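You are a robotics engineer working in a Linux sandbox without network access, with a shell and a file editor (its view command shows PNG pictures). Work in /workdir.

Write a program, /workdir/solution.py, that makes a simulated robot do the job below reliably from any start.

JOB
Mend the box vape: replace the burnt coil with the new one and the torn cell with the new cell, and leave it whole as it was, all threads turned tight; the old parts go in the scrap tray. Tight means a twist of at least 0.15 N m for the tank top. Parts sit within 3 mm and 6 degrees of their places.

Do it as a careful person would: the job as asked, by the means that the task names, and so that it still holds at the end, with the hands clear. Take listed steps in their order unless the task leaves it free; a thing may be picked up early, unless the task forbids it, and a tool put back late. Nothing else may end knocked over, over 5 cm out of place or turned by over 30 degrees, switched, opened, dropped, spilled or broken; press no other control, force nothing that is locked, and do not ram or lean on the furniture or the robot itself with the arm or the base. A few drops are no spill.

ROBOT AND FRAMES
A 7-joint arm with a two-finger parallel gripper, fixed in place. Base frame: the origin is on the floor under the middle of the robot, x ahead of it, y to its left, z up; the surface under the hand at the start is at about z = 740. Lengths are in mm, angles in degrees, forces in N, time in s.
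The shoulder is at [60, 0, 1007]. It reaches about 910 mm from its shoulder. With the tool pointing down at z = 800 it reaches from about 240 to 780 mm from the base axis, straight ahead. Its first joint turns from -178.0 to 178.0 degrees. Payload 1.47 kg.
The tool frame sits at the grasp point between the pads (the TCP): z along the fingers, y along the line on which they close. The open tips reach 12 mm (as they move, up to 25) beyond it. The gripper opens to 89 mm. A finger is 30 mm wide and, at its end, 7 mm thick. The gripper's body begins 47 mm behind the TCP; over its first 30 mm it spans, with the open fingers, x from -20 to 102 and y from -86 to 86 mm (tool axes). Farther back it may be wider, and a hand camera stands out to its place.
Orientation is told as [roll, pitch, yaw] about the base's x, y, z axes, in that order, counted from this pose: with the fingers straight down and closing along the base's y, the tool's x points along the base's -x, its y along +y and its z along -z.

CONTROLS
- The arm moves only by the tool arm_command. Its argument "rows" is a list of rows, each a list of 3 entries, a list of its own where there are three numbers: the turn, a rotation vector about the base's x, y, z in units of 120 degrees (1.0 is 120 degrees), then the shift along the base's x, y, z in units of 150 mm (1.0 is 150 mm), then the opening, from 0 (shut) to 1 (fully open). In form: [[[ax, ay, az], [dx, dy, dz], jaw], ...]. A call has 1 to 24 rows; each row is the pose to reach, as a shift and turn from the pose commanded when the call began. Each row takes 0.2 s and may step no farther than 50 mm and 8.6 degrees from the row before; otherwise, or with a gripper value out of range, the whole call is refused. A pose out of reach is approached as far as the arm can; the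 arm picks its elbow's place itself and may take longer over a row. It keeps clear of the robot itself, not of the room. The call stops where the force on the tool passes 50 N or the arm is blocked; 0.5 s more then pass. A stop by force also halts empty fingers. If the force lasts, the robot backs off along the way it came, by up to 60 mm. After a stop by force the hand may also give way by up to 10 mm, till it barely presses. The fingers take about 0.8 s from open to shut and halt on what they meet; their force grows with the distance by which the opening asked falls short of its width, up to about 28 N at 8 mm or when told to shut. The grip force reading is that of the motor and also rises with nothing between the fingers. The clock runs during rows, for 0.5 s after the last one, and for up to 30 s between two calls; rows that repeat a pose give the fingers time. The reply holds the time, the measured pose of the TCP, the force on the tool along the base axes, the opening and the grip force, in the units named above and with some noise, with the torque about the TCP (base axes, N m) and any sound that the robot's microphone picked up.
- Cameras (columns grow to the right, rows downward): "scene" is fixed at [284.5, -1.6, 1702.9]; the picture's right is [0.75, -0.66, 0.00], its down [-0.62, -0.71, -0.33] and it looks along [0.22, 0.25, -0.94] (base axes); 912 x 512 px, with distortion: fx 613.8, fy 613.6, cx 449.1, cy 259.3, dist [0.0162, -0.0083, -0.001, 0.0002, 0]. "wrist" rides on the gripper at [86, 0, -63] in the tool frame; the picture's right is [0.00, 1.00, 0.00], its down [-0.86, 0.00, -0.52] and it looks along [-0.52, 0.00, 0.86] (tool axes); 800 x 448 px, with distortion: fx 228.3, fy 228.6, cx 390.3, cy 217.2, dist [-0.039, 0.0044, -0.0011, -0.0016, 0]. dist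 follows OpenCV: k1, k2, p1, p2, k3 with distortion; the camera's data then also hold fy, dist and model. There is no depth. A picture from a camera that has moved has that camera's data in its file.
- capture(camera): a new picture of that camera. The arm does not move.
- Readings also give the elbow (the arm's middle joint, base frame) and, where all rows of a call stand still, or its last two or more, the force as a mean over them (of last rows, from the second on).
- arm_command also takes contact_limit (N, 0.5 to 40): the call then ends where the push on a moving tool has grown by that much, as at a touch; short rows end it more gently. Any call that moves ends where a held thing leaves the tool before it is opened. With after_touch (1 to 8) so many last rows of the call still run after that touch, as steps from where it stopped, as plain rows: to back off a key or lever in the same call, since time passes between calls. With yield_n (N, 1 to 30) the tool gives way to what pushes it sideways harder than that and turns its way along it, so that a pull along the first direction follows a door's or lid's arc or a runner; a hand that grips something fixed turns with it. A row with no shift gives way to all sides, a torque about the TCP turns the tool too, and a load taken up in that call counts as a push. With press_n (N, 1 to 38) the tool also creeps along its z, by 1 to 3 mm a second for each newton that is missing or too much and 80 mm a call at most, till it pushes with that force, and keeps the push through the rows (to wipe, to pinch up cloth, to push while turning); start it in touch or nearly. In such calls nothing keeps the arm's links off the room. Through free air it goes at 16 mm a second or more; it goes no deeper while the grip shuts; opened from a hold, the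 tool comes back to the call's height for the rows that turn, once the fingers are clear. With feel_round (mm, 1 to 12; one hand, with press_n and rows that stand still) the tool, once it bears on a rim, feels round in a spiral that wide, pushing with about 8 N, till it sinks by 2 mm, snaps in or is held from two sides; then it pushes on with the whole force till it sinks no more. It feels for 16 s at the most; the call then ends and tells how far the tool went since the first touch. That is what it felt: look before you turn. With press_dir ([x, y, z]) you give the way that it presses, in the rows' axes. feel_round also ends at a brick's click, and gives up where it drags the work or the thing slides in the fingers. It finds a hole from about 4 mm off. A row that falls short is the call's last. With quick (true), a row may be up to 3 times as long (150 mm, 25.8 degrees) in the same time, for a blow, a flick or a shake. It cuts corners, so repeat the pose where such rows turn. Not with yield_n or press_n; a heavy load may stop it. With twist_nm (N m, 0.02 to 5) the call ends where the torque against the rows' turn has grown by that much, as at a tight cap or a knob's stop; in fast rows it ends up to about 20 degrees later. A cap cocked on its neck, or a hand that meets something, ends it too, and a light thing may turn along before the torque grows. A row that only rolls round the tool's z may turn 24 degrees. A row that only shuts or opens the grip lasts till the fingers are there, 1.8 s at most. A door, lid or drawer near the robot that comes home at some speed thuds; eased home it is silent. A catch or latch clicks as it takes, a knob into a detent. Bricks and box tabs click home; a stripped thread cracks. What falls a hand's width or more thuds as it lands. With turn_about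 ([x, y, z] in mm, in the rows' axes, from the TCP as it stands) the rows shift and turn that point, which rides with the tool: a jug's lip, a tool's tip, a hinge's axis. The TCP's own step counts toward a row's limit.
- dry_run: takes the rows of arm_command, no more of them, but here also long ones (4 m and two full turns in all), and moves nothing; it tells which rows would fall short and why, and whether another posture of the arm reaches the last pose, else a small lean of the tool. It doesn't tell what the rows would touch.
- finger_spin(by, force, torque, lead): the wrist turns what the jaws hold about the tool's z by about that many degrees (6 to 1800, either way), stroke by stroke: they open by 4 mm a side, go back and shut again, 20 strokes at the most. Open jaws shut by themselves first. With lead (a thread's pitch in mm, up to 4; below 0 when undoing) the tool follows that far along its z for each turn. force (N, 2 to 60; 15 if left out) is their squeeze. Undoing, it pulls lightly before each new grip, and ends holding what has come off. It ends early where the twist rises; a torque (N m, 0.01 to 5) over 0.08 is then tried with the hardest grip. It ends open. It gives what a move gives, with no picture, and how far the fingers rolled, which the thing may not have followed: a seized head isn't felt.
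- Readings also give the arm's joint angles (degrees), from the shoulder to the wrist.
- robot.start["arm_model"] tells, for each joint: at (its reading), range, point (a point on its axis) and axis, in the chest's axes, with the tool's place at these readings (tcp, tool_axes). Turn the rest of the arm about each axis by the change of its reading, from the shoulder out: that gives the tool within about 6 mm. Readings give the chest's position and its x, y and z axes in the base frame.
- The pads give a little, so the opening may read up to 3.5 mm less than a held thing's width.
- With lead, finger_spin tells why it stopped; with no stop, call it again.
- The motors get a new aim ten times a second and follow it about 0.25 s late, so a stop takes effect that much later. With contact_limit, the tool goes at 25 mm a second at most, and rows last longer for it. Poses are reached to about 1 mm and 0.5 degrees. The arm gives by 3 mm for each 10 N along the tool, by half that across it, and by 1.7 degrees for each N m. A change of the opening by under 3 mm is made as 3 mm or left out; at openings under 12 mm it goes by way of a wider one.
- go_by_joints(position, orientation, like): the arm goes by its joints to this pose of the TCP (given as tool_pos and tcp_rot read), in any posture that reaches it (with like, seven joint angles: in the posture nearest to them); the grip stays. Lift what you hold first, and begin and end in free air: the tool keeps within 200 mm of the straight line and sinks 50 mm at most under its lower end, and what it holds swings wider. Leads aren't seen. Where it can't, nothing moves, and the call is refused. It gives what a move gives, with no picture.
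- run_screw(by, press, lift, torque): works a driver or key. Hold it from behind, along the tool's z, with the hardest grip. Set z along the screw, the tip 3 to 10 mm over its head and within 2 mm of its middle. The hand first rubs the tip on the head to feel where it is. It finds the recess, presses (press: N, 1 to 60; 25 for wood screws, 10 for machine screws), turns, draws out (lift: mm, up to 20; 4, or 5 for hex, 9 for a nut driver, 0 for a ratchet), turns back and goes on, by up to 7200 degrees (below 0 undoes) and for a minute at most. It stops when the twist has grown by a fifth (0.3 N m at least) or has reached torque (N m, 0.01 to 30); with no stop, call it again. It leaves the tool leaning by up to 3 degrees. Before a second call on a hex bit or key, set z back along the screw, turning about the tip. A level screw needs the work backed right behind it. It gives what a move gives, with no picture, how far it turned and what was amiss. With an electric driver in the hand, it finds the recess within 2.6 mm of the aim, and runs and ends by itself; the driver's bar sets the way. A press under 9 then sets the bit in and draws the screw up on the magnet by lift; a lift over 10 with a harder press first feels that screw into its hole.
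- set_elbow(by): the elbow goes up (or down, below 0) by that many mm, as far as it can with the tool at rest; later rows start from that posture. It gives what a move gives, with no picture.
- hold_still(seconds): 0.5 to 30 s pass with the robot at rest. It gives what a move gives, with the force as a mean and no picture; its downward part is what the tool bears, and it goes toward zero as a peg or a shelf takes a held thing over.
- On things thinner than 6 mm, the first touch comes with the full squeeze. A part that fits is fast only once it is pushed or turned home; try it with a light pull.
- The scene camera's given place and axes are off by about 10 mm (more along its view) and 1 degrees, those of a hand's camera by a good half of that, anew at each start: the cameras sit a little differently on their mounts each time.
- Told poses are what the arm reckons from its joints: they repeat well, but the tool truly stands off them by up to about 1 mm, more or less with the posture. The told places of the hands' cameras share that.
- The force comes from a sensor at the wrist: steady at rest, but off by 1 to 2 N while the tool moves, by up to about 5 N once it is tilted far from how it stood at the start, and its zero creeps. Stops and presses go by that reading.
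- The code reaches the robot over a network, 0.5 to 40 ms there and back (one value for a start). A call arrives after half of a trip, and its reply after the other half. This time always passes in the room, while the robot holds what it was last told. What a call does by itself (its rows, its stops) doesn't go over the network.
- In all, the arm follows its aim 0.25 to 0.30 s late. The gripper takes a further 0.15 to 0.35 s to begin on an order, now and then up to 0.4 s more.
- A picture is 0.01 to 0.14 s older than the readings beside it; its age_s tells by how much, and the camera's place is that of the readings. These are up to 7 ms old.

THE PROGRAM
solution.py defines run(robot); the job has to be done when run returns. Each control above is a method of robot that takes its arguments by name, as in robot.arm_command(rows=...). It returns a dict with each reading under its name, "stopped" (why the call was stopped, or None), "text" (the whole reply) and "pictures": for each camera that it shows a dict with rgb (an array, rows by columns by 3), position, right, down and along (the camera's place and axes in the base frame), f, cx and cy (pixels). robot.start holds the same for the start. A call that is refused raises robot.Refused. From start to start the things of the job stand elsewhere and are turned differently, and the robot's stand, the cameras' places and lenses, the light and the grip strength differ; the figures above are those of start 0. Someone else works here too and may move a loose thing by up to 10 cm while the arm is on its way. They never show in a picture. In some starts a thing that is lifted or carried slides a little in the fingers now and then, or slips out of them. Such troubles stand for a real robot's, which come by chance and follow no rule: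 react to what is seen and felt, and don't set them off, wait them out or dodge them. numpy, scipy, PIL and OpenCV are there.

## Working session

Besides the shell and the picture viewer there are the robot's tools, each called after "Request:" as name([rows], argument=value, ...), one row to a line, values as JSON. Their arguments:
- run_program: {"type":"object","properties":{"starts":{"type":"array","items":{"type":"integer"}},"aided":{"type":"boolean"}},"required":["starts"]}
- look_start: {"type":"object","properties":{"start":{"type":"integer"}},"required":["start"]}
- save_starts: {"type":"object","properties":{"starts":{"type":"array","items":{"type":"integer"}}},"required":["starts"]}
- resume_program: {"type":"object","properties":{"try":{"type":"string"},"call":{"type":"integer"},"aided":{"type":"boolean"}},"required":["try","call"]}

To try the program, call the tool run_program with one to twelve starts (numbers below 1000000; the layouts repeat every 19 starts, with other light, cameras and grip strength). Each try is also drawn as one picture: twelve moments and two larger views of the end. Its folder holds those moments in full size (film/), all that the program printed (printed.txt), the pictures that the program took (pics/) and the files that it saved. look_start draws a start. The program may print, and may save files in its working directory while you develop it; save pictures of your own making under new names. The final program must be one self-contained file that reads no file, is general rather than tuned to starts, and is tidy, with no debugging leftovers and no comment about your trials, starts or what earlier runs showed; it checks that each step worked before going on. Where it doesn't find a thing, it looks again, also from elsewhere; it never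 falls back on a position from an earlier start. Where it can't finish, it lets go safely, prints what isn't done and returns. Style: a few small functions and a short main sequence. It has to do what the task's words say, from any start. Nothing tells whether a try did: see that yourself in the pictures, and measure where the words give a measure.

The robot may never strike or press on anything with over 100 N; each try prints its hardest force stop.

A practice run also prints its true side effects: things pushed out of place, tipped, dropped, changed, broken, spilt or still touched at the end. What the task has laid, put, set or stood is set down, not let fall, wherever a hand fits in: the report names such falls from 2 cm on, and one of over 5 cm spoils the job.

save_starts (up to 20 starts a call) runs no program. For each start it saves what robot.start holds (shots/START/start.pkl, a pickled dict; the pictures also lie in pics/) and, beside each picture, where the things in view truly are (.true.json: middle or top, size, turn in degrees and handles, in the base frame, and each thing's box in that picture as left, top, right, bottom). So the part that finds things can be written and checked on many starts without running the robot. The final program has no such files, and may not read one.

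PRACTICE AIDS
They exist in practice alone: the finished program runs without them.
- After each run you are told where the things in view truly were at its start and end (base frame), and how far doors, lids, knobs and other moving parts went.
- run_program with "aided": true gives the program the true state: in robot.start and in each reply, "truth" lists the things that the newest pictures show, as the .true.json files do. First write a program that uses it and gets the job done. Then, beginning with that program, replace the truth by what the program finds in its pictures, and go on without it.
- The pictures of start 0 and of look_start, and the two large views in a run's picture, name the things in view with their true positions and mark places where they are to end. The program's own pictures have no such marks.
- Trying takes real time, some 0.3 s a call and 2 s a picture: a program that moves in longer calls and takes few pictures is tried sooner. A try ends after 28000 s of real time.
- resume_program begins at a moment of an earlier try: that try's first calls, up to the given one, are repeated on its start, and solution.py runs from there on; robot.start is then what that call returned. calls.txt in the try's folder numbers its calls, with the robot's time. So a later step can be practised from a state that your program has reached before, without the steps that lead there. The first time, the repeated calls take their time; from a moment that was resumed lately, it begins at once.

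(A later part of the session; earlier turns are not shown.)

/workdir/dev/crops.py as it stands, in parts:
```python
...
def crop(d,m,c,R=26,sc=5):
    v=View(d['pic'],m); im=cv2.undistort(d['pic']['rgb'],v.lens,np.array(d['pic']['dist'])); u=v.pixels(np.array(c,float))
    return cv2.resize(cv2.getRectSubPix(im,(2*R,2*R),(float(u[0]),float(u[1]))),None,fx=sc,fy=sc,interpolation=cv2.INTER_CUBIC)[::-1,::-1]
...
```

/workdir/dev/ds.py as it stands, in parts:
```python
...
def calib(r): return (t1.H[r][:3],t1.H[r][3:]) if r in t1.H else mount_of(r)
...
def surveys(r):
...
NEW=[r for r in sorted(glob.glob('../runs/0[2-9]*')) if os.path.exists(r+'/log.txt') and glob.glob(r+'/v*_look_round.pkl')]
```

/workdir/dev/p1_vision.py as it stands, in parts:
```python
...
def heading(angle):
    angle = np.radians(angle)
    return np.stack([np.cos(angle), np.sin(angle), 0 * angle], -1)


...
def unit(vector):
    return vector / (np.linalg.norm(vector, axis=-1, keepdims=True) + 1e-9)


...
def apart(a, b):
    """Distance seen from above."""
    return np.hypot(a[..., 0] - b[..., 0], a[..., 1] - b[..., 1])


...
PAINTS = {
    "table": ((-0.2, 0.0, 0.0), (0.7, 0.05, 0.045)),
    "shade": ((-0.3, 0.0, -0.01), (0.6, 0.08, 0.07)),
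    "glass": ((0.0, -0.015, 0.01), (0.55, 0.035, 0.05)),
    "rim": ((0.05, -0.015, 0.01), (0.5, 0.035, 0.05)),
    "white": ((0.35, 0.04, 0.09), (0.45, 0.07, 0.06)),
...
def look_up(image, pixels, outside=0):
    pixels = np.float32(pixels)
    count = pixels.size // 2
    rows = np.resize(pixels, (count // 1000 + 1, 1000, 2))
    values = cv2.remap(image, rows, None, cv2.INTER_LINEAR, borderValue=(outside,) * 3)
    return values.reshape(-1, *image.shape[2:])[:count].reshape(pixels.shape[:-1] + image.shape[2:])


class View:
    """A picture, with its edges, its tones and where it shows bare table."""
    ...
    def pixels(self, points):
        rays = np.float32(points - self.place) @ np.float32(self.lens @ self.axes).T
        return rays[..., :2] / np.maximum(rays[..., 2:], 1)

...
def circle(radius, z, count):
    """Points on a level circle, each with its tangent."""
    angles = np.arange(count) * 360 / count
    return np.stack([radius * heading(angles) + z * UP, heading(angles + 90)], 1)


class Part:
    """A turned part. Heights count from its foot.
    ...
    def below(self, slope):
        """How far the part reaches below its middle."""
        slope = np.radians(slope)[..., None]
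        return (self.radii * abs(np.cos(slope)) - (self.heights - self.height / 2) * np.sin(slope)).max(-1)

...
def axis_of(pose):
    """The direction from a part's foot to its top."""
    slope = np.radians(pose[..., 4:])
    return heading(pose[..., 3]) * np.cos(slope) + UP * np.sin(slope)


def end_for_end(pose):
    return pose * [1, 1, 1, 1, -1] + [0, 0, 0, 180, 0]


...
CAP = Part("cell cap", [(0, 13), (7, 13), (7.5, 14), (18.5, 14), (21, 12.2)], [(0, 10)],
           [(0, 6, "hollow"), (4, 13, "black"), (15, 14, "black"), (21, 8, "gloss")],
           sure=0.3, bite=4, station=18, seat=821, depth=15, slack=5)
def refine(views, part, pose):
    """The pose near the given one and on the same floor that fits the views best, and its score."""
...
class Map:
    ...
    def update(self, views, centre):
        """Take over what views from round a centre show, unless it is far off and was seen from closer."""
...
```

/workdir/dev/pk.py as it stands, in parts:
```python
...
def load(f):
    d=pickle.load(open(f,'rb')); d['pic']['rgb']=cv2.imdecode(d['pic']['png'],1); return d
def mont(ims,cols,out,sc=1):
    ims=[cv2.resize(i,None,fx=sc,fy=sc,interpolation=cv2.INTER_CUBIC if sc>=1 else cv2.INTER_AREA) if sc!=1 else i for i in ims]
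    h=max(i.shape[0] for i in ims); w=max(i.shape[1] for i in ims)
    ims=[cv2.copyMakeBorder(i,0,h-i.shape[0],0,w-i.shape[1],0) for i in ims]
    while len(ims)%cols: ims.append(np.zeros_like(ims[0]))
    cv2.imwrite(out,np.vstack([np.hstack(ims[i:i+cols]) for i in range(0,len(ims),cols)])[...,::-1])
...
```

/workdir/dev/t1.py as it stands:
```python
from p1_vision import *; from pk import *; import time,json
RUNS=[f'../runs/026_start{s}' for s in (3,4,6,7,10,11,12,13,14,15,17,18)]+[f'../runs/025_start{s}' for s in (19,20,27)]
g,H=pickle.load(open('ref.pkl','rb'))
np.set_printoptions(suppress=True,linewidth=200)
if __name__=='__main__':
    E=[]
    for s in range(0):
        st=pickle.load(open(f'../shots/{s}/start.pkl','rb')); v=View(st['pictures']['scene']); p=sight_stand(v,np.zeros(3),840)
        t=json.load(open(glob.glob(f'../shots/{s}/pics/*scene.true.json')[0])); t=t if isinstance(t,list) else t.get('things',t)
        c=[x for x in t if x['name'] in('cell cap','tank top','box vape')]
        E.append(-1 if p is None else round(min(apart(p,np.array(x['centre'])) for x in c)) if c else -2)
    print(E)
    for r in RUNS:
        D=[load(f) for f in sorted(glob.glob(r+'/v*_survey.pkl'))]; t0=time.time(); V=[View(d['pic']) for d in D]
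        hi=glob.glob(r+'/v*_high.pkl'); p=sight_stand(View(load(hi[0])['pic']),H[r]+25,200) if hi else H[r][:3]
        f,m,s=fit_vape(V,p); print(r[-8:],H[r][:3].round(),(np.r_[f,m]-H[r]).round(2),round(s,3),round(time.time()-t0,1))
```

```bash
cd /workdir/dev; cat crops.py; cat > t21.py <<'E'
from ds import *
np.set_printoptions(suppress=True,precision=2,linewidth=200)
for r in NEW:
    seen=set()
    for fs in surveys(r)+[[f] for f in sorted(glob.glob(r+'/v*_pick.pkl'))]:
        d=pickle.load(open(fs[-1],'rb')); t=d['truth'].get('cell cap')
        if t is None or t['centre'][2]>790 or t['tilt']<10: continue
        if apart(np.array(t['centre']),np.array(d['pos']))>(70 if len(fs)>1 else 40): continue
        key=(tuple(np.array(t['centre'][:2])//5),len(fs))
        if key not in seen: seen.add(key); print(r[8:],os.path.basename(fs[0])[:4],len(fs),{k:v for k,v in t.items() if k in('centre','tilt','yaw')})
print(t)
E
python t21.py
```

```text
from sol import *; from pk import *; import re,sys
def mount_of(r):
    l=[l for l in open(r+'/log.txt') if 'fit_vape' in l][-1]; b=re.findall(r'\[([^\]]*)\]',l.split('=',2)[2]); return np.array(b[0].split(),float),np.array(b[1].split(),float)
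def crop(d,m,c,R=26,sc=5):
    v=View(d['pic'],m); im=cv2.undistort(d['pic']['rgb'],v.lens,np.array(d['pic']['dist'])); u=v.pixels(np.array(c,float))
    return cv2.resize(cv2.getRectSubPix(im,(2*R,2*R),(float(u[0]),float(u[1]))),None,fx=sc,fy=sc,interpolation=cv2.INTER_CUBIC)[::-1,::-1]
def pics(r,a,b): return [load(glob.glob(f'{r}/v{i:03d}_*.pkl')[0]) for i in range(a,b)]
if __name__=='__main__':
    ims=[]
    for r,a,n in (('029_start9',27,'new coil'),('027_start0',27,'new coil'),('029_start16',95,'burnt coil'),('029_start10',77,'burnt coil'),('029_start10',77,'torn cell')):
        r='../runs/'+r; m=mount_of(r)[1]
        for d in pics(r,a,a+5): ims.append(crop(d,m,d['truth'][n]['centre']) if 'coil' in n else crop(d,m,d['truth'][n]['centre'],43,3))
    mont(ims,5,'/tmp/a.png')
037_start9 v083 5 {'centre': [525.0, 220.0, 754.0], 'yaw': 133.0, 'tilt': 90}
037_start9 v091 5 {'centre': [493.0, 152.0, 754.0], 'yaw': 167.0, 'tilt': 90}
037_start9 v097 5 {'centre': [429.0, 217.0, 754.0], 'yaw': -53.0, 'tilt': 90}
037_start9 v111 5 {'centre': [477.0, 154.0, 754.0], 'yaw': -102.0, 'tilt': 90}
037_start9 v117 5 {'centre': [412.0, 203.0, 754.0], 'yaw': -33.0, 'tilt': 90}
037_start9 v125 5 {'centre': [510.0, 217.0, 754.0], 'yaw': -27.0, 'tilt': 90}
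037_start9 v088 1 {'centre': [525.0, 220.0, 754.0], 'yaw': 133.0, 'tilt': 90}
037_start9 v096 1 {'centre': [493.0, 152.0, 754.0], 'yaw': 167.0, 'tilt': 90}
037_start9 v102 1 {'centre': [429.0, 217.0, 754.0], 'yaw': -53.0, 'tilt': 90}
037_start9 v116 1 {'centre': [477.0, 154.0, 754.0], 'yaw': -102.0, 'tilt': 90}
037_start9 v122 1 {'centre': [412.0, 203.0, 754.0], 'yaw': -33.0, 'tilt': 90}
037_start9 v130 1 {'centre': [510.0, 217.0, 754.0], 'yaw': -27.0, 'tilt': 90}
038_start3 v124 5 {'centre': [565.0, -135.0, 750.0], 'yaw': 124.0, 'tilt': 180}
038_start3 v130 5 {'centre': [484.0, -155.0, 754.0], 'yaw': -168.0, 'tilt': 90}
038_start3 v148 5 {'centre': [502.0, -247.0, 754.0], 'yaw': 95.0, 'tilt': 90}
038_start3 v129 1 {'centre': [565.0, -135.0, 750.0], 'yaw': 124.0, 'tilt': 180}
038_start3 v135 1 {'centre': [484.0, -155.0, 754.0], 'yaw': -168.0, 'tilt': 90}
038_start3 v153 1 {'centre': [502.0, -247.0, 754.0], 'yaw': 95.0, 'tilt': 90}
038_start4 v062 5 {'centre': [559.0, 86.0, 750.0], 'yaw': -42.0, 'tilt': 180}
038_start4 v095 5 {'centre': [498.0, 119.0, 754.0], 'yaw': 164.0, 'tilt': 90}
038_start4 v119 5 {'centre': [508.0, 41.0, 754.0], 'yaw': 65.0, 'tilt': 90}
038_start4 v061 1 {'centre': [559.0, 86.0, 750.0], 'yaw': -43.0, 'tilt': 180}
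038_start4 v106 1 {'centre': [498.0, 119.0, 754.0], 'yaw': 164.0, 'tilt': 90}
038_start4 v124 1 {'centre': [508.0, 41.0, 754.0], 'yaw': 65.0, 'tilt': 90}
038_start5 v142 5 {'centre': [551.0, 149.0, 754.0], 'yaw': 36.0, 'tilt': 90}
038_start5 v154 5 {'centre': [519.0, 219.0, 754.0], 'yaw': -37.0, 'tilt': 90}
038_start5 v147 1 {'centre': [551.0, 149.0, 754.0], 'yaw': 36.0, 'tilt': 90}
038_start5 v159 1 {'centre': [519.0, 219.0, 754.0], 'yaw': -37.0, 'tilt': 90}
039_start10 v106 5 {'centre': [574.0, 109.0, 754.0], 'yaw': 154.0, 'tilt': 90}
039_start10 v111 1 {'centre': [574.0, 109.0, 754.0], 'yaw': 154.0, 'tilt': 90}
039_start12 v056 5 {'centre': [459.0, 32.0, 750.0], 'yaw': -27.0, 'tilt': 180}
039_start12 v129 5 {'centre': [433.0, -39.0, 754.0], 'yaw': 165.0, 'tilt': 90}
039_start12 v141 5 {'centre': [481.0, 41.0, 750.0], 'yaw': -132.0, 'tilt': 180}
039_start12 v147 5 {'centre': [448.0, 120.0, 754.0], 'yaw': 165.0, 'tilt': 90}
039_start12 v159 5 {'centre': [458.0, 40.0, 754.0], 'yaw': 175.0, 'tilt': 90}
039_start12 v165 5 {'centre': [482.0, 137.0, 751.0], 'yaw': -171.0, 'tilt': 180}
039_start12 v171 5 {'centre': [433.0, 73.0, 754.0], 'yaw': 160.0, 'tilt': 90}
039_start12 v183 5 {'centre': [465.0, 153.0, 754.0], 'yaw': 169.0, 'tilt': 90}
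039_start12 v066 1 {'centre': [459.0, 32.0, 750.0], 'yaw': -27.0, 'tilt': 180}
039_start12 v140 1 {'centre': [433.0, -39.0, 754.0], 'yaw': 165.0, 'tilt': 90}
039_start12 v146 1 {'centre': [481.0, 41.0, 750.0], 'yaw': -132.0, 'tilt': 180}
039_start12 v152 1 {'centre': [448.0, 120.0, 754.0], 'yaw': 165.0, 'tilt': 90}
039_start12 v164 1 {'centre': [458.0, 40.0, 754.0], 'yaw': 175.0, 'tilt': 90}
039_start12 v170 1 {'centre': [482.0, 137.0, 751.0], 'yaw': -171.0, 'tilt': 180}
039_start12 v176 1 {'centre': [433.0, 73.0, 754.0], 'yaw': 160.0, 'tilt': 90}
039_start12 v188 1 {'centre': [465.0, 153.0, 754.0], 'yaw': 169.0, 'tilt': 90}
039_start13 v068 5 {'centre': [489.0, 69.0, 750.0], 'yaw': -91.0, 'tilt': 180}
039_start13 v090 5 {'centre': [445.0, 157.0, 754.0], 'yaw': 9.0, 'tilt': 90}
039_start13 v073 1 {'centre': [489.0, 69.0, 750.0], 'yaw': -91.0, 'tilt': 180}
039_start13 v095 1 {'centre': [445.0, 157.0, 754.0], 'yaw': 9.0, 'tilt': 90}
039_start15 v080 5 {'centre': [584.0, 113.0, 754.0], 'yaw': 100.0, 'tilt': 90}
039_start15 v103 5 {'centre': [584.0, 116.0, 754.0], 'yaw': 81.0, 'tilt': 90}
039_start15 v109 5 {'centre': [527.0, 171.0, 754.0], 'yaw': 99.0, 'tilt': 90}
039_start15 v131 5 {'centre': [489.0, 98.0, 754.0], 'yaw': 62.0, 'tilt': 90}
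039_start15 v137 5 {'centre': [523.0, 182.0, 750.0], 'yaw': -112.0, 'tilt': 180}
039_start15 v143 5 {'centre': [499.0, 99.0, 754.0], 'yaw': 21.0, 'tilt': 90}
039_start15 v090 1 {'centre': [584.0, 113.0, 754.0], 'yaw': 100.0, 'tilt': 90}
039_start15 v108 1 {'centre': [584.0, 116.0, 754.0], 'yaw': 81.0, 'tilt': 90}
039_start15 v130 1 {'centre': [527.0, 171.0, 754.0], 'yaw': 99.0, 'tilt': 90}
039_start15 v136 1 {'centre': [489.0, 98.0, 754.0], 'yaw': 62.0, 'tilt': 90}
039_start15 v142 1 {'centre': [523.0, 182.0, 750.0], 'yaw': -112.0, 'tilt': 180}
039_start15 v148 1 {'centre': [499.0, 99.0, 754.0], 'yaw': 21.0, 'tilt': 90}
039_start8 v122 5 {'centre': [406.0, 296.0, 754.0], 'yaw': -36.0, 'tilt': 90}
039_start8 v127 1 {'centre': [406.0, 296.0, 754.0], 'yaw': -36.0, 'tilt': 90}
{'name': 'cell cap', 'centre': [525.0, 217.0, 750.0], 'size': [28.0, 28.0, 21.0], 'yaw': -118.0, 'tilt': 0, 'foot_top_z': [740.0, 761.0]}
```

```bash
cd /workdir/dev; cat > cap0.py <<'E'
from ds import *
np.set_printoptions(suppress=True,precision=2,linewidth=200)
C=[]
for r in NEW:
    seen=set()
    for fs in surveys(r):
        d=pickle.load(open(fs[-1],'rb')); t=d['truth'].get('cell cap')
        if t is None or t['centre'][2]>790 or t['tilt']<10: continue
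        if apart(np.array(t['centre']),np.array(d['pos']))>70: continue
        key=(tuple(np.array(t['centre'][:2])//5),len(fs))
        if key in seen: continue
        seen.add(key)
        hov=[f for f in sorted(glob.glob(r+'/v*_pick.pkl')) if f>fs[-1]][:1]
        if hov:
            h=pickle.load(open(hov[0],'rb'))['truth']['cell cap']
            if apart(np.array(h['centre']),np.array(t['centre']))>2: hov=[]
        C.append((r,fs,hov,t))
pickle.dump(C,open('/tmp/caps.pkl','wb')); print(len(C))
E
python cap0.py; cat > cap1.py <<'E'
from ds import *
C=[c for c in pickle.load(open('/tmp/caps.pkl','rb')) if c[3]['tilt']<100]
ims=[]
for i in range(int(sys.argv[1]),min(int(sys.argv[2]),len(C))):
    r,fs,hov,t=C[i]; m=calib(r)[1]; c=np.array(t['centre']); ax=heading(t['yaw']-90)
    for f in fs+(hov or fs[:1]):
        d=load(f); v=View(d['pic'],m); im=cv2.undistort(d['pic']['rgb'],v.lens,np.array(d['pic']['dist']))
        u=v.pixels(c); w=v.pixels(c+ax)-u; a=np.degrees(np.arctan2(w[1],w[0])); s=np.linalg.norm(v.place-c)/228*2.6
        M=cv2.getRotationMatrix2D((float(u[0]),float(u[1])),float(a),float(s)); M[:,2]+=65-u
        o=cv2.warpAffine(im,M,(130,130),flags=cv2.INTER_CUBIC); o=np.uint8(255*(o/255.)**0.55)
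        cv2.putText(o,str(i),(2,12),0,0.45,(255,0,0)); ims.append(o)
mont(ims,12,'/tmp/a.png')
E
python cap1.py 0 26
```

```text
32
```

View /tmp/a.png

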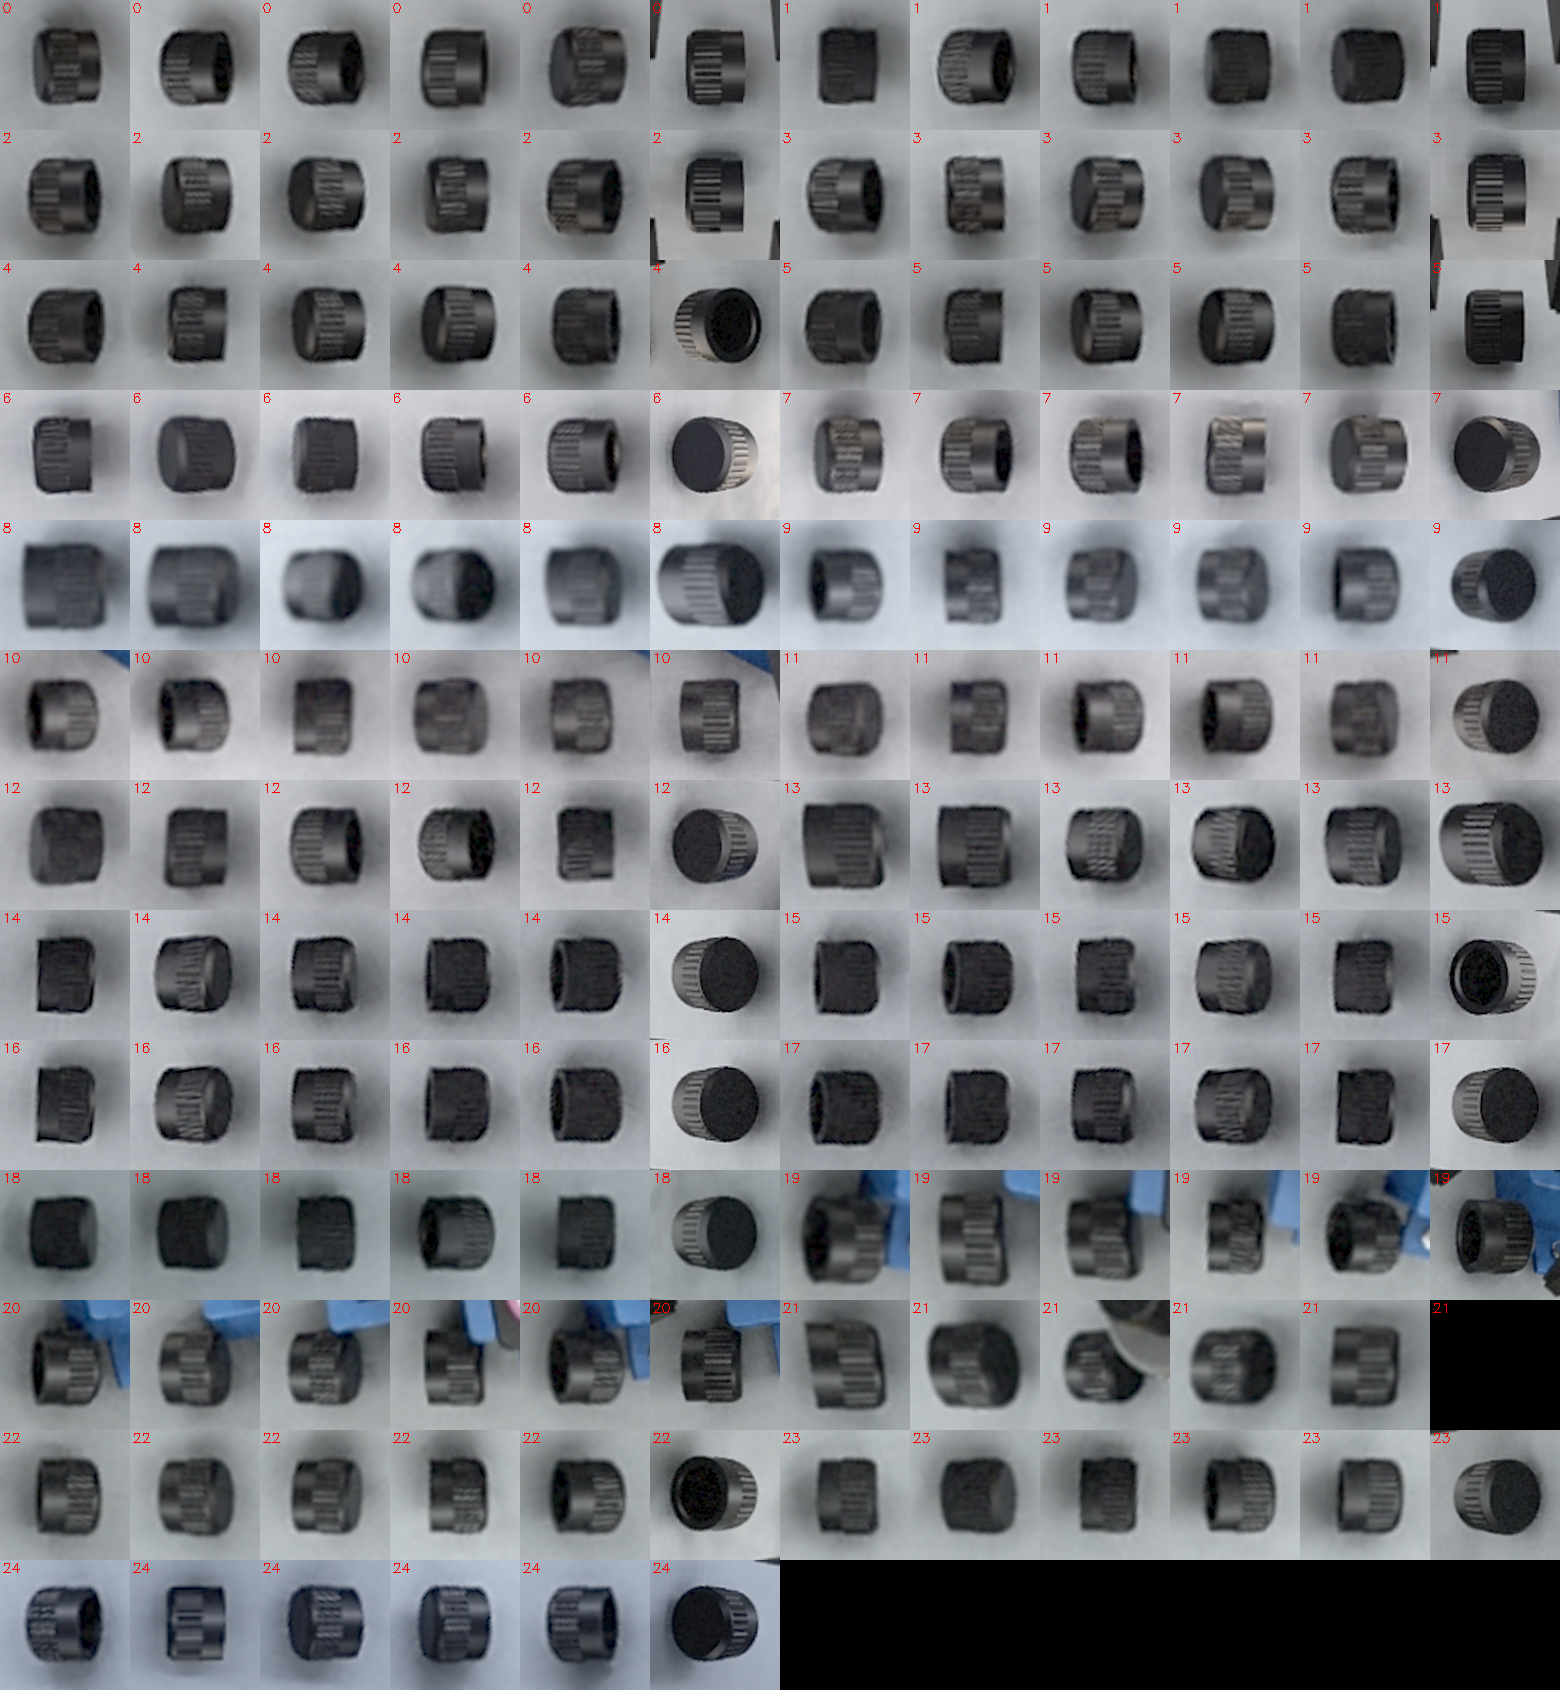

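```bash
cd /workdir/dev; cat > cap2.py <<'E'
from ds import *
import multiprocessing as mp
cv2.setNumThreads(1); np.set_printoptions(suppress=True,precision=2,linewidth=220)
def cases():
    A=pickle.load(open('/tmp/caps.pkl','rb')); out=[]
    L=[c for c in A if c[3]['tilt']<100]; U=[c for c in A if c[3]['tilt']>100]
    for i,(r,fs,hov,t) in enumerate(L): out.append((r,fs,hov,np.r_[t['centre'][:2],754,t['yaw']-90+180*(i<8 or i in(12,24)),0]))
    for r,fs,hov,t in U: out.append((r,fs,hov,np.r_[t['centre'][:2],750.5,0,-90]))
    S=[]
    for r in NEW:
        if r[8:]<'034': continue
        for fs in surveys(r)[::-1]:
            d=pickle.load(open(fs[-1],'rb')); t=d['truth'].get('cell cap')
            if t is None or t['centre'][2]>790 or t['tilt']>10 or d['w']<40 or apart(np.array(t['centre']),np.array(d['pos']))>40: continue
            hov=[f for f in sorted(glob.glob(r+'/v*_pick.pkl')) if f>fs[-1]][:1]
            S.append((r,fs,hov,np.r_[t['centre'][:2],750.5,0,90])); break
    return out+S[::3]
if not os.path.exists('/tmp/capv.pkl'):
    X=[]
    for r,fs,hov,p in cases():
        m=calib(r)[1]; X.append((r,[load(f)['pic'] for f in fs],[load(f)['pic'] for f in hov],m,p))
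    pickle.dump(X,open('/tmp/capv.pkl','wb'))
X=pickle.load(open('/tmp/capv.pkl','rb'))
VAR={}
def one(i):
    r,a,b,m,p=X[i]; V=[View(x,m) for x in a]; H=[View(x,m) for x in b]; out={}
    for k,P in VAR.items():
        p=p.copy(); p[2]=740+P.below(p[4])
        t,f=refine(V,P,p.copy()),refine(V,P,end_for_end(p))
        row=[t[1],f[1],apart(t[0],p),abs((t[0][3]-p[3]+180)%360-180)]
        if H:
            th,fh=refine(H,P,t[0].copy()),refine(H,P,end_for_end(t[0])); row+=[th[1],fh[1],apart(th[0],p)]
        else: row+=[np.nan]*3
        out[k]=row
    return out
def main():
    R=mp.Pool(2).map(one,range(len(X)),1); sl=np.array([x[4][4] for x in X])
    for k in VAR:
        A=np.array([r[k] for r in R]); print('==',k)
        for s in (0,-90,90):
            B=A[sl==s]; f=lambda v,n=8:' '.join(f'{x:.2f}' for x in np.sort(v)[:n])
            print(f'  {s:3d} score',f(B[:,0],4),'| ratio',f(B[:,0]/B[:,1]),f'med {np.median(B[:,0]/B[:,1]):.2f}','| err',f(-B[:,2],2),f(-B[:,3],2) if s==0 else '')
            print('      hover',f(B[:,4],4),'| ratio',f(B[:,4]/B[:,5]),f'med {np.nanmedian(B[:,4]/B[:,5]):.2f}','| err',f(-B[:,6],3))
def C(profile,marks,paints,stripes=()): return Part("cell cap",profile,marks,paints,sure=.3,bite=4,station=0,seat=0,depth=0,slack=0,stripes=stripes)
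E
cat > cap3.py <<'E'
from cap2 import *
P0=[(0,13),(7,13),(7.5,14),(18.5,14),(21,12.2)]
P1=[(0,13.3),(9,13.3),(9.3,14),(18.5,14),(21,12)]
P2=[(0,13.4),(18.5,14),(21,12)]
A0=[(0,6,"hollow"),(4,13,"black"),(15,14,"black"),(21,8,"gloss")]
A1=[(0,6,"hollow"),(4,13.5,"dark"),(15,14,"dark"),(21,8,"dark")]
VAR.update(now=CAP,a=C(P1,[(0,10)],A1,[(12,14),(16,14)]),b=C(P2,[(0,10)],A1,[(12,14),(16,14)]),c=C(P2,[(0,10),(21,11.5)],A1,[(12,14),(16,14)]))
main()
E
time python cap3.py
```

```text
== now
    0 score 0.25 0.26 0.30 0.30 | ratio 0.79 0.85 0.89 1.00 1.01 1.01 1.02 1.03 med 1.11 | err -4.37 -4.23 -5.17 -3.80
      hover 0.00 0.12 0.16 0.17 | ratio 0.84 0.89 0.90 0.91 0.93 0.95 0.97 0.99 med 1.04 | err -15.64 -14.96 -14.81
  -90 score 0.42 0.50 0.58 0.59 | ratio 1.26 1.27 1.29 1.32 1.35 1.48 1.63 med 1.32 | err -1.63 -0.88 
      hover 0.33 0.41 0.47 0.54 | ratio 1.17 1.28 1.31 1.34 1.36 1.37 1.47 med 1.34 | err -1.68 -1.16 -0.99
   90 score 0.43 0.50 0.51 0.57 | ratio 1.93 2.15 2.16 2.49 2.67 2.79 2.91 2.94 med 2.85 | err -1.17 -1.15 
      hover 0.10 0.35 0.40 0.41 | ratio 0.77 1.14 1.83 2.44 2.45 3.72 3.80 3.87 med 3.76 | err -3.12 -1.96 -1.63
== a
    0 score 0.27 0.34 0.39 0.43 | ratio 0.80 0.98 0.99 1.02 1.03 1.05 1.05 1.06 med 1.09 | err -1.66 -1.64 -2.70 -2.19
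      hover 0.00 0.14 0.15 0.16 | ratio 0.60 0.68 0.86 0.91 0.91 0.92 0.95 0.96 med 1.07 | err -15.15 -9.28 -6.21
  -90 score 0.47 0.52 0.53 0.54 | ratio 1.12 1.19 1.22 1.28 1.30 1.39 1.44 med 1.28 | err -1.54 -0.74 
      hover 0.33 0.35 0.41 0.45 | ratio 1.07 1.11 1.14 1.19 1.19 1.22 1.23 med 1.19 | err -3.71 -1.69 -1.57
   90 score 0.46 0.48 0.52 0.53 | ratio 1.98 1.98 2.17 2.30 2.41 2.74 2.77 2.96 med 2.75 | err -1.49 -1.08 
      hover 0.09 0.15 0.16 0.19 | ratio 0.78 1.47 1.65 1.98 2.01 2.05 2.10 2.61 med 2.07 | err -10.58 -2.31 -2.20
== b
    0 score 0.36 0.36 0.41 0.42 | ratio 0.99 1.01 1.01 1.02 1.02 1.03 1.04 1.08 med 1.12 | err -1.41 -1.35 -3.88 -2.70
      hover 0.00 0.15 0.16 0.19 | ratio 0.63 0.71 0.72 0.98 1.00 1.06 1.10 1.12 med 1.18 | err -10.68 -8.45 -7.98
  -90 score 0.47 0.49 0.51 0.53 | ratio 1.13 1.25 1.30 1.30 1.37 1.42 1.48 med 1.30 | err -1.57 -1.06 
      hover 0.38 0.41 0.43 0.44 | ratio 1.10 1.11 1.22 1.30 1.31 1.33 1.49 med 1.30 | err -1.70 -1.59 -1.39
   90 score 0.48 0.58 0.59 0.64 | ratio 2.01 2.14 2.21 2.61 2.79 2.81 2.87 3.40 med 2.84 | err -1.24 -1.14 
      hover 0.14 0.14 0.16 0.18 | ratio 1.60 1.63 1.70 1.80 1.85 1.87 1.98 2.59 med 1.92 | err -10.56 -2.30 -2.13
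== c
    0 score 0.35 0.36 0.40 0.42 | ratio 0.96 0.99 1.01 1.01 1.01 1.02 1.04 1.04 med 1.10 | err -1.42 -1.40 -4.62 -3.82
      hover 0.00 0.15 0.17 0.19 | ratio 0.64 0.72 0.93 0.94 0.95 0.99 1.00 1.03 med 1.10 | err -14.71 -12.52 -9.42
  -90 score 0.47 0.49 0.51 0.53 | ratio 1.17 1.31 1.35 1.37 1.46 1.51 1.57 med 1.37 | err -1.56 -1.06 
      hover 0.34 0.39 0.44 0.44 | ratio 1.15 1.19 1.20 1.32 1.35 1.41 1.62 med 1.32 | err -3.73 -1.70 -1.57
   90 score 0.44 0.51 0.53 0.57 | ratio 1.84 1.89 1.99 2.37 2.48 2.50 2.59 3.03 med 2.55 | err -1.47 -1.34 
      hover 0.11 0.13 0.13 0.17 | ratio 1.28 1.33 1.57 1.72 1.75 1.79 1.85 2.45 med 1.82 | err -7.70 -6.91 -2.30/workdir/dev/cap2.py:43: RuntimeWarning: invalid value encountered in divide
  print('      hover',f(B[:,4],4),'| ratio',f(B[:,4]/B[:,5]),f'med {np.nanmedian(B[:,4]/B[:,5]):.2f}','| err',f(-B[:,6],3))

real	0m44.157s
user	1m13.207s
sys	0m2.150s
```

```bash
cd /workdir/dev; cat > cap4.py <<'E'
from cap2 import *
P=C([(0,13.4),(18.5,14),(21,12)],[(0,10)],[(0,6,"hollow"),(4,13.5,"gloss"),(15,14,"gloss"),(21,8,"dark")],[(12,14),(16,14)])
def st(i):
    r,a,b,m,p=X[i]; V=[View(x,m) for x in a]; H=[View(x,m) for x in b]
    p=refine(V,P,p.copy())[0]; ax=axis_of(p); s=f'{i:2d} {r[8:]:12s}{p[4]:4.0f} '
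    for v in V+H:
        sight=unit(v.place-p[:3]); c=sight@ax; side=unit(np.cross(ax,sight)); F=np.array([np.cross(side,ax),side,ax])
        if v in H: s+=' ||'
        if abs(c)<0.25: continue
        L=lambda r,h:look_up(v.tone,v.pixels(p[:3]+circle(r,h,12)[:,0]@F))[:,0]
        h=10.5*np.sign(c); s+=f" {'T' if c>0 else 'O'}{np.median(L(5,h)):.1f}/{np.median(L(11.2,h)):.1f}"
        if v in H: s+=f' flank {L(14,3)[[0,1,-1]].mean():.1f}'
    return s
print('\n'.join(mp.Pool(2).map(st,range(len(X)))))
E
python cap4.py
```

```text
 0 037_start9     0  O-2.7/-2.1 O-2.7/-2.4 T-1.6/-1.3 ||
 1 037_start9     0  O-2.7/-2.3 T-1.6/-1.3 ||
 2 037_start9     0  O-2.7/-1.9 T-2.2/-1.8 O-2.6/-2.0 ||
 3 037_start9     0  O-2.8/-2.2 T-1.8/-1.6 T-1.9/-1.7 ||
 4 037_start9     0  O-2.6/-2.0 T-2.1/-1.6 T-2.1/-1.6 || O-2.7/-2.3 flank -1.1
 5 037_start9     0  O-2.5/-1.8 T-2.0/-1.3 T-2.2/-1.6 ||
 6 038_start3     0  T-1.7/-1.3 O-2.7/-1.8 || T-2.1/-2.1 flank -0.9
 7 038_start3     0  O-2.8/-1.8 O-2.9/-1.8 T-1.7/-1.6 || T-2.3/-2.3 flank -1.4
 8 038_start4     0  T-2.4/-1.4 T-2.5/-1.7 T-1.6/-1.3 || T-2.1/-2.0 flank -0.7
 9 038_start4     0  O-2.7/-1.5 T-1.4/-0.7 T-1.5/-0.9 || T-2.3/-2.2 flank -1.6
10 038_start5     0  O-3.0/-1.9 O-2.8/-1.5 T-1.4/-1.3 ||
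11 038_start5     0  T-1.7/-1.3 O-3.0/-1.8 O-2.8/-1.8 || T-2.2/-2.3 flank -1.1
12 039_start10    0  O-2.6/-1.8 O-2.7/-2.3 || T-2.2/-2.2 flank -1.2
13 039_start12    0  T-2.0/-1.6 T-2.4/-2.2 T-2.0/-1.5 || T-2.3/-2.2 flank -0.8
14 039_start12    0  T-2.0/-1.8 O-2.6/-1.3 || T-2.1/-2.2 flank -0.8
15 039_start12    0  O-2.6/-1.4 T-2.0/-1.6 || O-2.7/-2.2 flank -1.0
16 039_start12    0  T-2.0/-1.8 O-2.5/-1.5 || T-2.2/-2.2 flank -0.7
17 039_start12    0  O-2.5/-1.7 T-2.1/-1.8 || T-2.2/-2.1 flank -0.9
18 039_start13    0  T-1.5/-1.1 O-2.5/-2.1 || T-2.2/-2.2 flank -0.9
19 039_start15    0  O-2.6/-2.1 O-2.7/-2.4 || O-2.8/-2.2 flank -2.2
20 039_start15    0  O-2.6/-1.7 T-2.0/-1.9 T-1.9/-1.7 O-2.8/-1.9 ||
21 039_start15    0  T-2.4/-2.0 T-2.2/-1.4 T-2.5/-2.0 || T0.0/0.0 flank 0.0
22 039_start15    0  T-1.8/-1.5 O-2.6/-2.0 || O-2.7/-2.3 flank -1.0
23 039_start15    0  T-1.6/-1.4 || T-2.2/-2.3 flank -1.3
24 039_start8     0  O-2.7/-2.1 T-2.0/-1.7 T-1.9/-1.7 O-2.5/-1.8 || T-2.3/-2.3 flank -1.5
25 038_start3   -90  O-2.7/-1.6 O-2.9/-1.3 O-2.8/-1.8 O-3.0/-2.0 O-3.0/-2.1 || O-3.0/-2.3 flank -2.5
26 038_start4   -90  O-2.8/-1.9 O-2.8/-1.9 O-2.8/-1.5 O-2.9/-1.1 O-2.8/-1.5 || O-2.9/-2.3 flank -2.2
27 039_start12  -90  O-2.7/-1.9 O-2.8/-1.8 O-2.7/-1.4 O-2.7/-1.0 O-2.6/-1.3 || O-2.7/-2.0 flank -2.4
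28 039_start12  -90  O-2.7/-2.1 O-2.8/-2.0 O-2.8/-1.6 O-2.7/-1.2 O-2.7/-1.6 || O-2.5/-0.4 flank -2.2
29 039_start12  -90  O-2.7/-2.1 O-2.7/-2.1 O-2.6/-1.7 O-2.7/-1.2 O-2.6/-1.9 || O-2.6/-1.4 flank -2.4
30 039_start13  -90  O-2.8/-1.6 O-2.6/-0.8 O-2.8/-1.4 O-2.7/-2.0 O-2.6/-1.9 || O-2.6/-1.7 flank -2.4
31 039_start15  -90  O-2.7/-2.1 O-2.7/-2.1 O-2.5/-1.5 O-2.7/-1.2 O-2.7/-2.0 || O-2.8/-1.5 flank -2.6
32 034_start39   90  T-1.8/-1.7 T-1.9/-1.8 T-1.5/-1.5 T-1.0/-1.1 T-1.4/-1.5 || T-0.3/-0.3 flank -2.2
33 034_start54   90  T-2.1/-2.0 T-2.0/-2.0 T-1.6/-1.6 T-1.0/-1.1 T-1.9/-1.8 || T-0.3/-0.4 flank -2.2
34 035_start43   90  T-2.0/-1.8 T-2.0/-1.8 T-1.4/-1.4 T-1.0/-1.1 T-1.7/-1.6 || T-0.3/-0.3 flank -2.3
35 035_start46   90  T-1.9/-1.9 T-1.9/-1.8 T-1.6/-1.6 T-1.2/-1.2 T-1.6/-1.6 || T-0.9/-0.8 flank -2.1
36 035_start50   90  T-1.9/-1.9 T-2.0/-2.0 T-1.6/-1.5 T-1.1/-1.2 T-1.6/-1.5 || T-0.3/-0.4 flank -2.3
37 035_start53   90  T-2.2/-2.1 T-2.1/-1.8 T-1.5/-1.6 T-1.0/-1.1 T-2.2/-2.2 || T-2.3/-2.1 flank -2.0
38 037_start7    90  T-1.8/-1.9 T-2.1/-2.2 T-1.5/-1.6 T-1.1/-1.2 T-1.4/-1.5 || T-2.1/-2.1 flank -2.1
39 038_start0    90  T-1.8/-1.9 T-1.9/-2.0 T-1.3/-1.4 T-0.8/-0.9 T-1.5/-1.5 || T-2.3/-2.3 flank -1.9
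40 038_start4    90  T-1.8/-1.8 T-1.8/-1.7 T-1.4/-1.4 T-1.0/-1.1 T-1.5/-1.4 || T-0.9/-0.9 flank -2.0
41 039_start11   90  T-1.8/-1.8 T-1.7/-1.8 T-1.4/-1.5 T-0.9/-1.0 T-1.6/-1.7 || T-1.3/-1.3 flank -2.1
42 039_start16   90  T-2.1/-2.0 T-2.1/-1.9 T-1.5/-1.5 T-0.9/-1.0 T-1.9/-1.8 || T-1.8/-1.7 flank -2.4
43 039_start7    90  T-1.9/-1.9 T-2.1/-2.1 T-1.6/-1.6 T-1.1/-1.3 T-1.4/-1.4 || T-1.9/-2.0 flank -2.3
```

```bash
cd /workdir/dev; cat > cap3.py <<'E'
from cap2 import *
import warnings; warnings.simplefilter('ignore')
P2=[(0,13.4),(18.5,14),(21,12)]
PAINTS['h2']=((-2.8,0,0),(0.25,0.3,0.3))
PAINTS['g2']=((-1.45,0,0),(0.7,0.15,0.15))
PAINTS['g3']=((-1.65,0,0),(0.75,0.15,0.15))
A1=[(0,6,"h2"),(4,13.5,"gloss"),(15,14,"gloss"),(21,8,"gloss")]
A2=[(0,6,"h2"),(9,13.7,"g3"),(21,6,"g2")]
A3=[(0,3,"h2"),(0,7,"h2"),(4,13.5,"g3"),(15,14,"g3"),(21,3,"g2"),(21,7,"g2")]
S=[(12,14),(16,14)]
VAR.update(a=C(P2,[(0,10)],A1,S),b=C(P2,[(0,10)],A2,S),c=C(P2,[(0,10)],A3,S),d=C(P2,[(0,10)],A3,[(11,14),(13,14),(15,14),(17,14)]))
main()
E
time python cap3.py
```

```text
== a
    0 score 0.40 0.40 0.41 0.42 | ratio 0.99 0.99 1.00 1.03 1.04 1.08 1.09 1.10 med 1.15 | err -1.47 -1.46 -2.73 -2.70
      hover 0.00 0.27 0.27 0.30 | ratio 0.83 0.87 0.96 1.04 1.10 1.11 1.14 1.14 med 1.31 | err -8.64 -8.63 -6.69
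  -90 score 0.45 0.47 0.53 0.53 | ratio 1.31 1.35 1.42 1.50 1.52 1.58 1.62 med 1.50 | err -1.67 -1.08 
      hover 0.32 0.32 0.35 0.38 | ratio 0.98 1.10 1.12 1.14 1.15 1.45 1.55 med 1.14 | err -1.85 -1.72 -1.62
   90 score 0.33 0.38 0.43 0.55 | ratio 2.13 2.59 3.10 3.33 3.35 3.43 3.77 3.99 med 3.60 | err -5.15 -4.44 
      hover 0.18 0.26 0.31 0.31 | ratio 1.59 1.78 2.52 2.80 2.84 3.22 3.40 3.43 med 3.31 | err -28.67 -15.70 -12.23
== b
    0 score 0.41 0.45 0.46 0.46 | ratio 0.96 1.00 1.05 1.07 1.08 1.08 1.09 1.10 med 1.20 | err -1.61 -1.38 -6.26 -3.28
      hover 0.00 0.24 0.26 0.31 | ratio 1.00 1.02 1.07 1.13 1.15 1.20 1.32 1.32 med 1.58 | err -10.59 -9.56 -6.19
  -90 score 0.52 0.52 0.52 0.54 | ratio 2.25 2.25 2.26 2.32 2.69 2.89 3.52 med 2.32 | err -1.05 -0.97 
      hover 0.39 0.39 0.46 0.46 | ratio 1.55 1.61 1.88 1.89 1.91 2.04 2.27 med 1.89 | err -1.25 -1.05 -0.75
   90 score 0.54 0.59 0.60 0.60 | ratio 4.99 5.33 5.50 6.14 6.52 7.65 7.82 8.05 med 7.73 | err -1.29 -1.07 
      hover 0.13 0.17 0.20 0.26 | ratio 2.27 3.44 3.46 3.62 3.70 3.83 4.41 6.65 med 4.12 | err -2.41 -2.04 -1.73
== c
    0 score 0.41 0.41 0.44 0.44 | ratio 0.95 0.98 1.03 1.04 1.05 1.05 1.05 1.07 med 1.18 | err -1.65 -1.64 -2.77 -2.17
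      hover 0.00 0.22 0.25 0.25 | ratio 0.87 0.93 0.96 1.03 1.04 1.06 1.18 1.27 med 1.54 | err -19.39 -10.55 -9.87
  -90 score 0.49 0.50 0.51 0.54 | ratio 1.89 2.15 2.31 2.45 2.57 2.59 2.78 med 2.45 | err -0.99 -0.95 
      hover 0.35 0.37 0.39 0.44 | ratio 1.47 1.55 1.76 2.08 2.24 2.36 2.68 med 2.08 | err -1.61 -1.60 -1.46
   90 score 0.51 0.57 0.59 0.59 | ratio 4.94 5.64 5.80 5.95 7.12 7.40 7.44 8.13 med 7.42 | err -1.24 -1.13 
      hover 0.14 0.20 0.21 0.25 | ratio 2.07 3.16 3.51 4.10 4.10 4.41 4.43 6.07 med 4.42 | err -10.98 -3.11 -2.29
== d
    0 score 0.39 0.40 0.43 0.43 | ratio 0.93 0.97 0.99 1.01 1.01 1.02 1.03 1.05 med 1.14 | err -1.62 -1.40 -3.04 -2.74
      hover 0.00 0.23 0.23 0.24 | ratio 0.86 0.86 0.92 1.00 1.04 1.09 1.19 1.21 med 1.51 | err -12.34 -10.52 -10.20
  -90 score 0.46 0.47 0.48 0.51 | ratio 1.78 2.03 2.17 2.31 2.44 2.44 2.62 med 2.31 | err -0.98 -0.94 
      hover 0.33 0.35 0.37 0.42 | ratio 1.37 1.46 1.74 1.99 2.13 2.26 2.55 med 1.99 | err -1.62 -1.62 -1.43
   90 score 0.51 0.57 0.59 0.59 | ratio 4.96 5.85 5.97 6.18 7.38 7.66 7.66 8.40 med 7.66 | err -1.24 -1.13 
      hover 0.14 0.20 0.21 0.25 | ratio 2.01 3.14 3.66 4.23 4.29 4.62 5.49 6.22 med 5.06 | err -10.98 -3.11 -2.29
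real	0m40.097s
user	1m7.376s
sys	0m1.854s
```

```bash
cd /workdir/dev; cat > cap3.py <<'E'
from cap2 import *
import warnings; warnings.simplefilter('ignore')
P2=[(0,13.4),(18.5,14),(21,12)]
PAINTS['h2']=((-2.8,0,0),(0.25,0.3,0.3))
PAINTS['g2']=((-1.3,0,0),(0.8,0.15,0.15))
PAINTS['g3']=((-1.8,0,0),(0.7,0.17,0.17))
S=[(12,14),(16,14)]
VAR.update(e=C(P2,[(0,10)],[(0,6,"h2"),(9,13.7,"g3"),(21,6,"gloss")],S),f=C(P2,[(0,10)],[(0,6,"h2"),(9,13.7,"g3"),(21,6,"g2")],[(14,14)]))
main()
R=[one(i) for i in range(32,44)]; print([np.round(r['f'][4],2) for r in R])
import hv
hv.VAR.update(now=CAP,**VAR); hv.main(CAP,(4,3,6,6),'034')
E
time python cap3.py; python - <<'E'
import sys; sys.path.insert(0,'/workdir/dev')
import os; os.chdir('/workdir/dev')
from cap2 import *
ims=[crop(dict(pic=X[i][2][0]),X[i][3],X[i][4][:3],60,2) for i in range(32,44)]
mont(ims,6,'/tmp/a.png')
E
```

```text
== e
    0 score 0.40 0.42 0.45 0.45 | ratio 0.99 1.00 1.03 1.06 1.07 1.07 1.07 1.08 med 1.14 | err -1.61 -1.41 -6.35 -3.30
      hover 0.00 0.26 0.28 0.29 | ratio 0.96 1.02 1.04 1.10 1.16 1.20 1.31 1.37 med 1.62 | err -19.18 -14.65 -10.04
  -90 score 0.51 0.52 0.55 0.56 | ratio 1.91 2.07 2.15 2.18 2.20 2.27 2.50 med 2.18 | err -1.03 -1.01 
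      hover 0.40 0.40 0.47 0.49 | ratio 1.49 1.51 1.72 1.74 1.83 1.89 2.17 med 1.74 | err -1.30 -1.14 -0.77
   90 score 0.57 0.62 0.62 0.62 | ratio 5.24 5.36 5.57 6.23 6.69 7.69 7.82 8.53 med 7.75 | err -1.28 -1.08 
      hover 0.15 0.26 0.30 0.39 | ratio 2.46 3.61 3.81 5.25 5.40 5.71 6.37 6.82 med 6.04 | err -2.39 -2.05 -1.71
== f
    0 score 0.42 0.43 0.46 0.47 | ratio 0.97 1.00 1.01 1.06 1.07 1.08 1.08 1.09 med 1.16 | err -1.55 -1.25 -6.24 -3.21
      hover 0.00 0.23 0.26 0.28 | ratio 0.98 0.98 1.08 1.11 1.13 1.15 1.20 1.24 med 1.53 | err -19.67 -14.79 -6.12
  -90 score 0.53 0.54 0.57 0.58 | ratio 2.15 2.20 2.32 2.35 2.45 2.85 2.99 med 2.35 | err -1.03 -1.02 
      hover 0.40 0.42 0.49 0.51 | ratio 1.65 1.66 1.95 1.97 2.01 2.08 2.36 med 1.97 | err -1.26 -1.08 -0.80
   90 score 0.55 0.61 0.61 0.61 | ratio 4.98 5.14 5.32 5.84 6.41 7.46 7.56 8.25 med 7.51 | err -1.28 -1.07 
      hover 0.14 0.24 0.28 0.36 | ratio 2.18 3.50 3.53 4.76 4.86 5.13 5.74 6.27 med 5.44 | err -2.38 -2.04 -1.71
[np.float64(0.36), np.float64(0.36), np.float64(0.28), np.float64(0.58), np.float64(0.24), np.float64(0.14), np.float64(0.48), np.float64(0.46), np.float64(0.57), np.float64(0.58), np.float64(0.54), np.float64(0.54)]
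== now
   L near 44<90 54 55<178
   L far  33<90 38<90 48<90 55
   S near 43 62 70 72 72
   S far  55 57 61 63 66 73 75
   false 28@274 15@44 14@301 13@57 12@114 12@104 12@292 12@64 11@117 11@296
== e
   L near 54 55<179 59
   L far  40 49 50 52<179
   S near 62 68 70 72 76
   S far  38 43 53 60 61 72 73
   false 27@274 20@199 17@206 16@60 16@200 16@8 16@43 16@310 15@59 15@60
== f
   L near 55 56<179 62
   L far  42 50 51 53<179
   S near 61 67 68 71 76
   S far  39<90 43<90 51 59 60 71 72
   false 27@274 23@200 17@58 15@200 15@120 15@8 14@59 14@43 14@217 13@60
real	2m16.941s
user	3m50.641s
sys	0m2.832s
```

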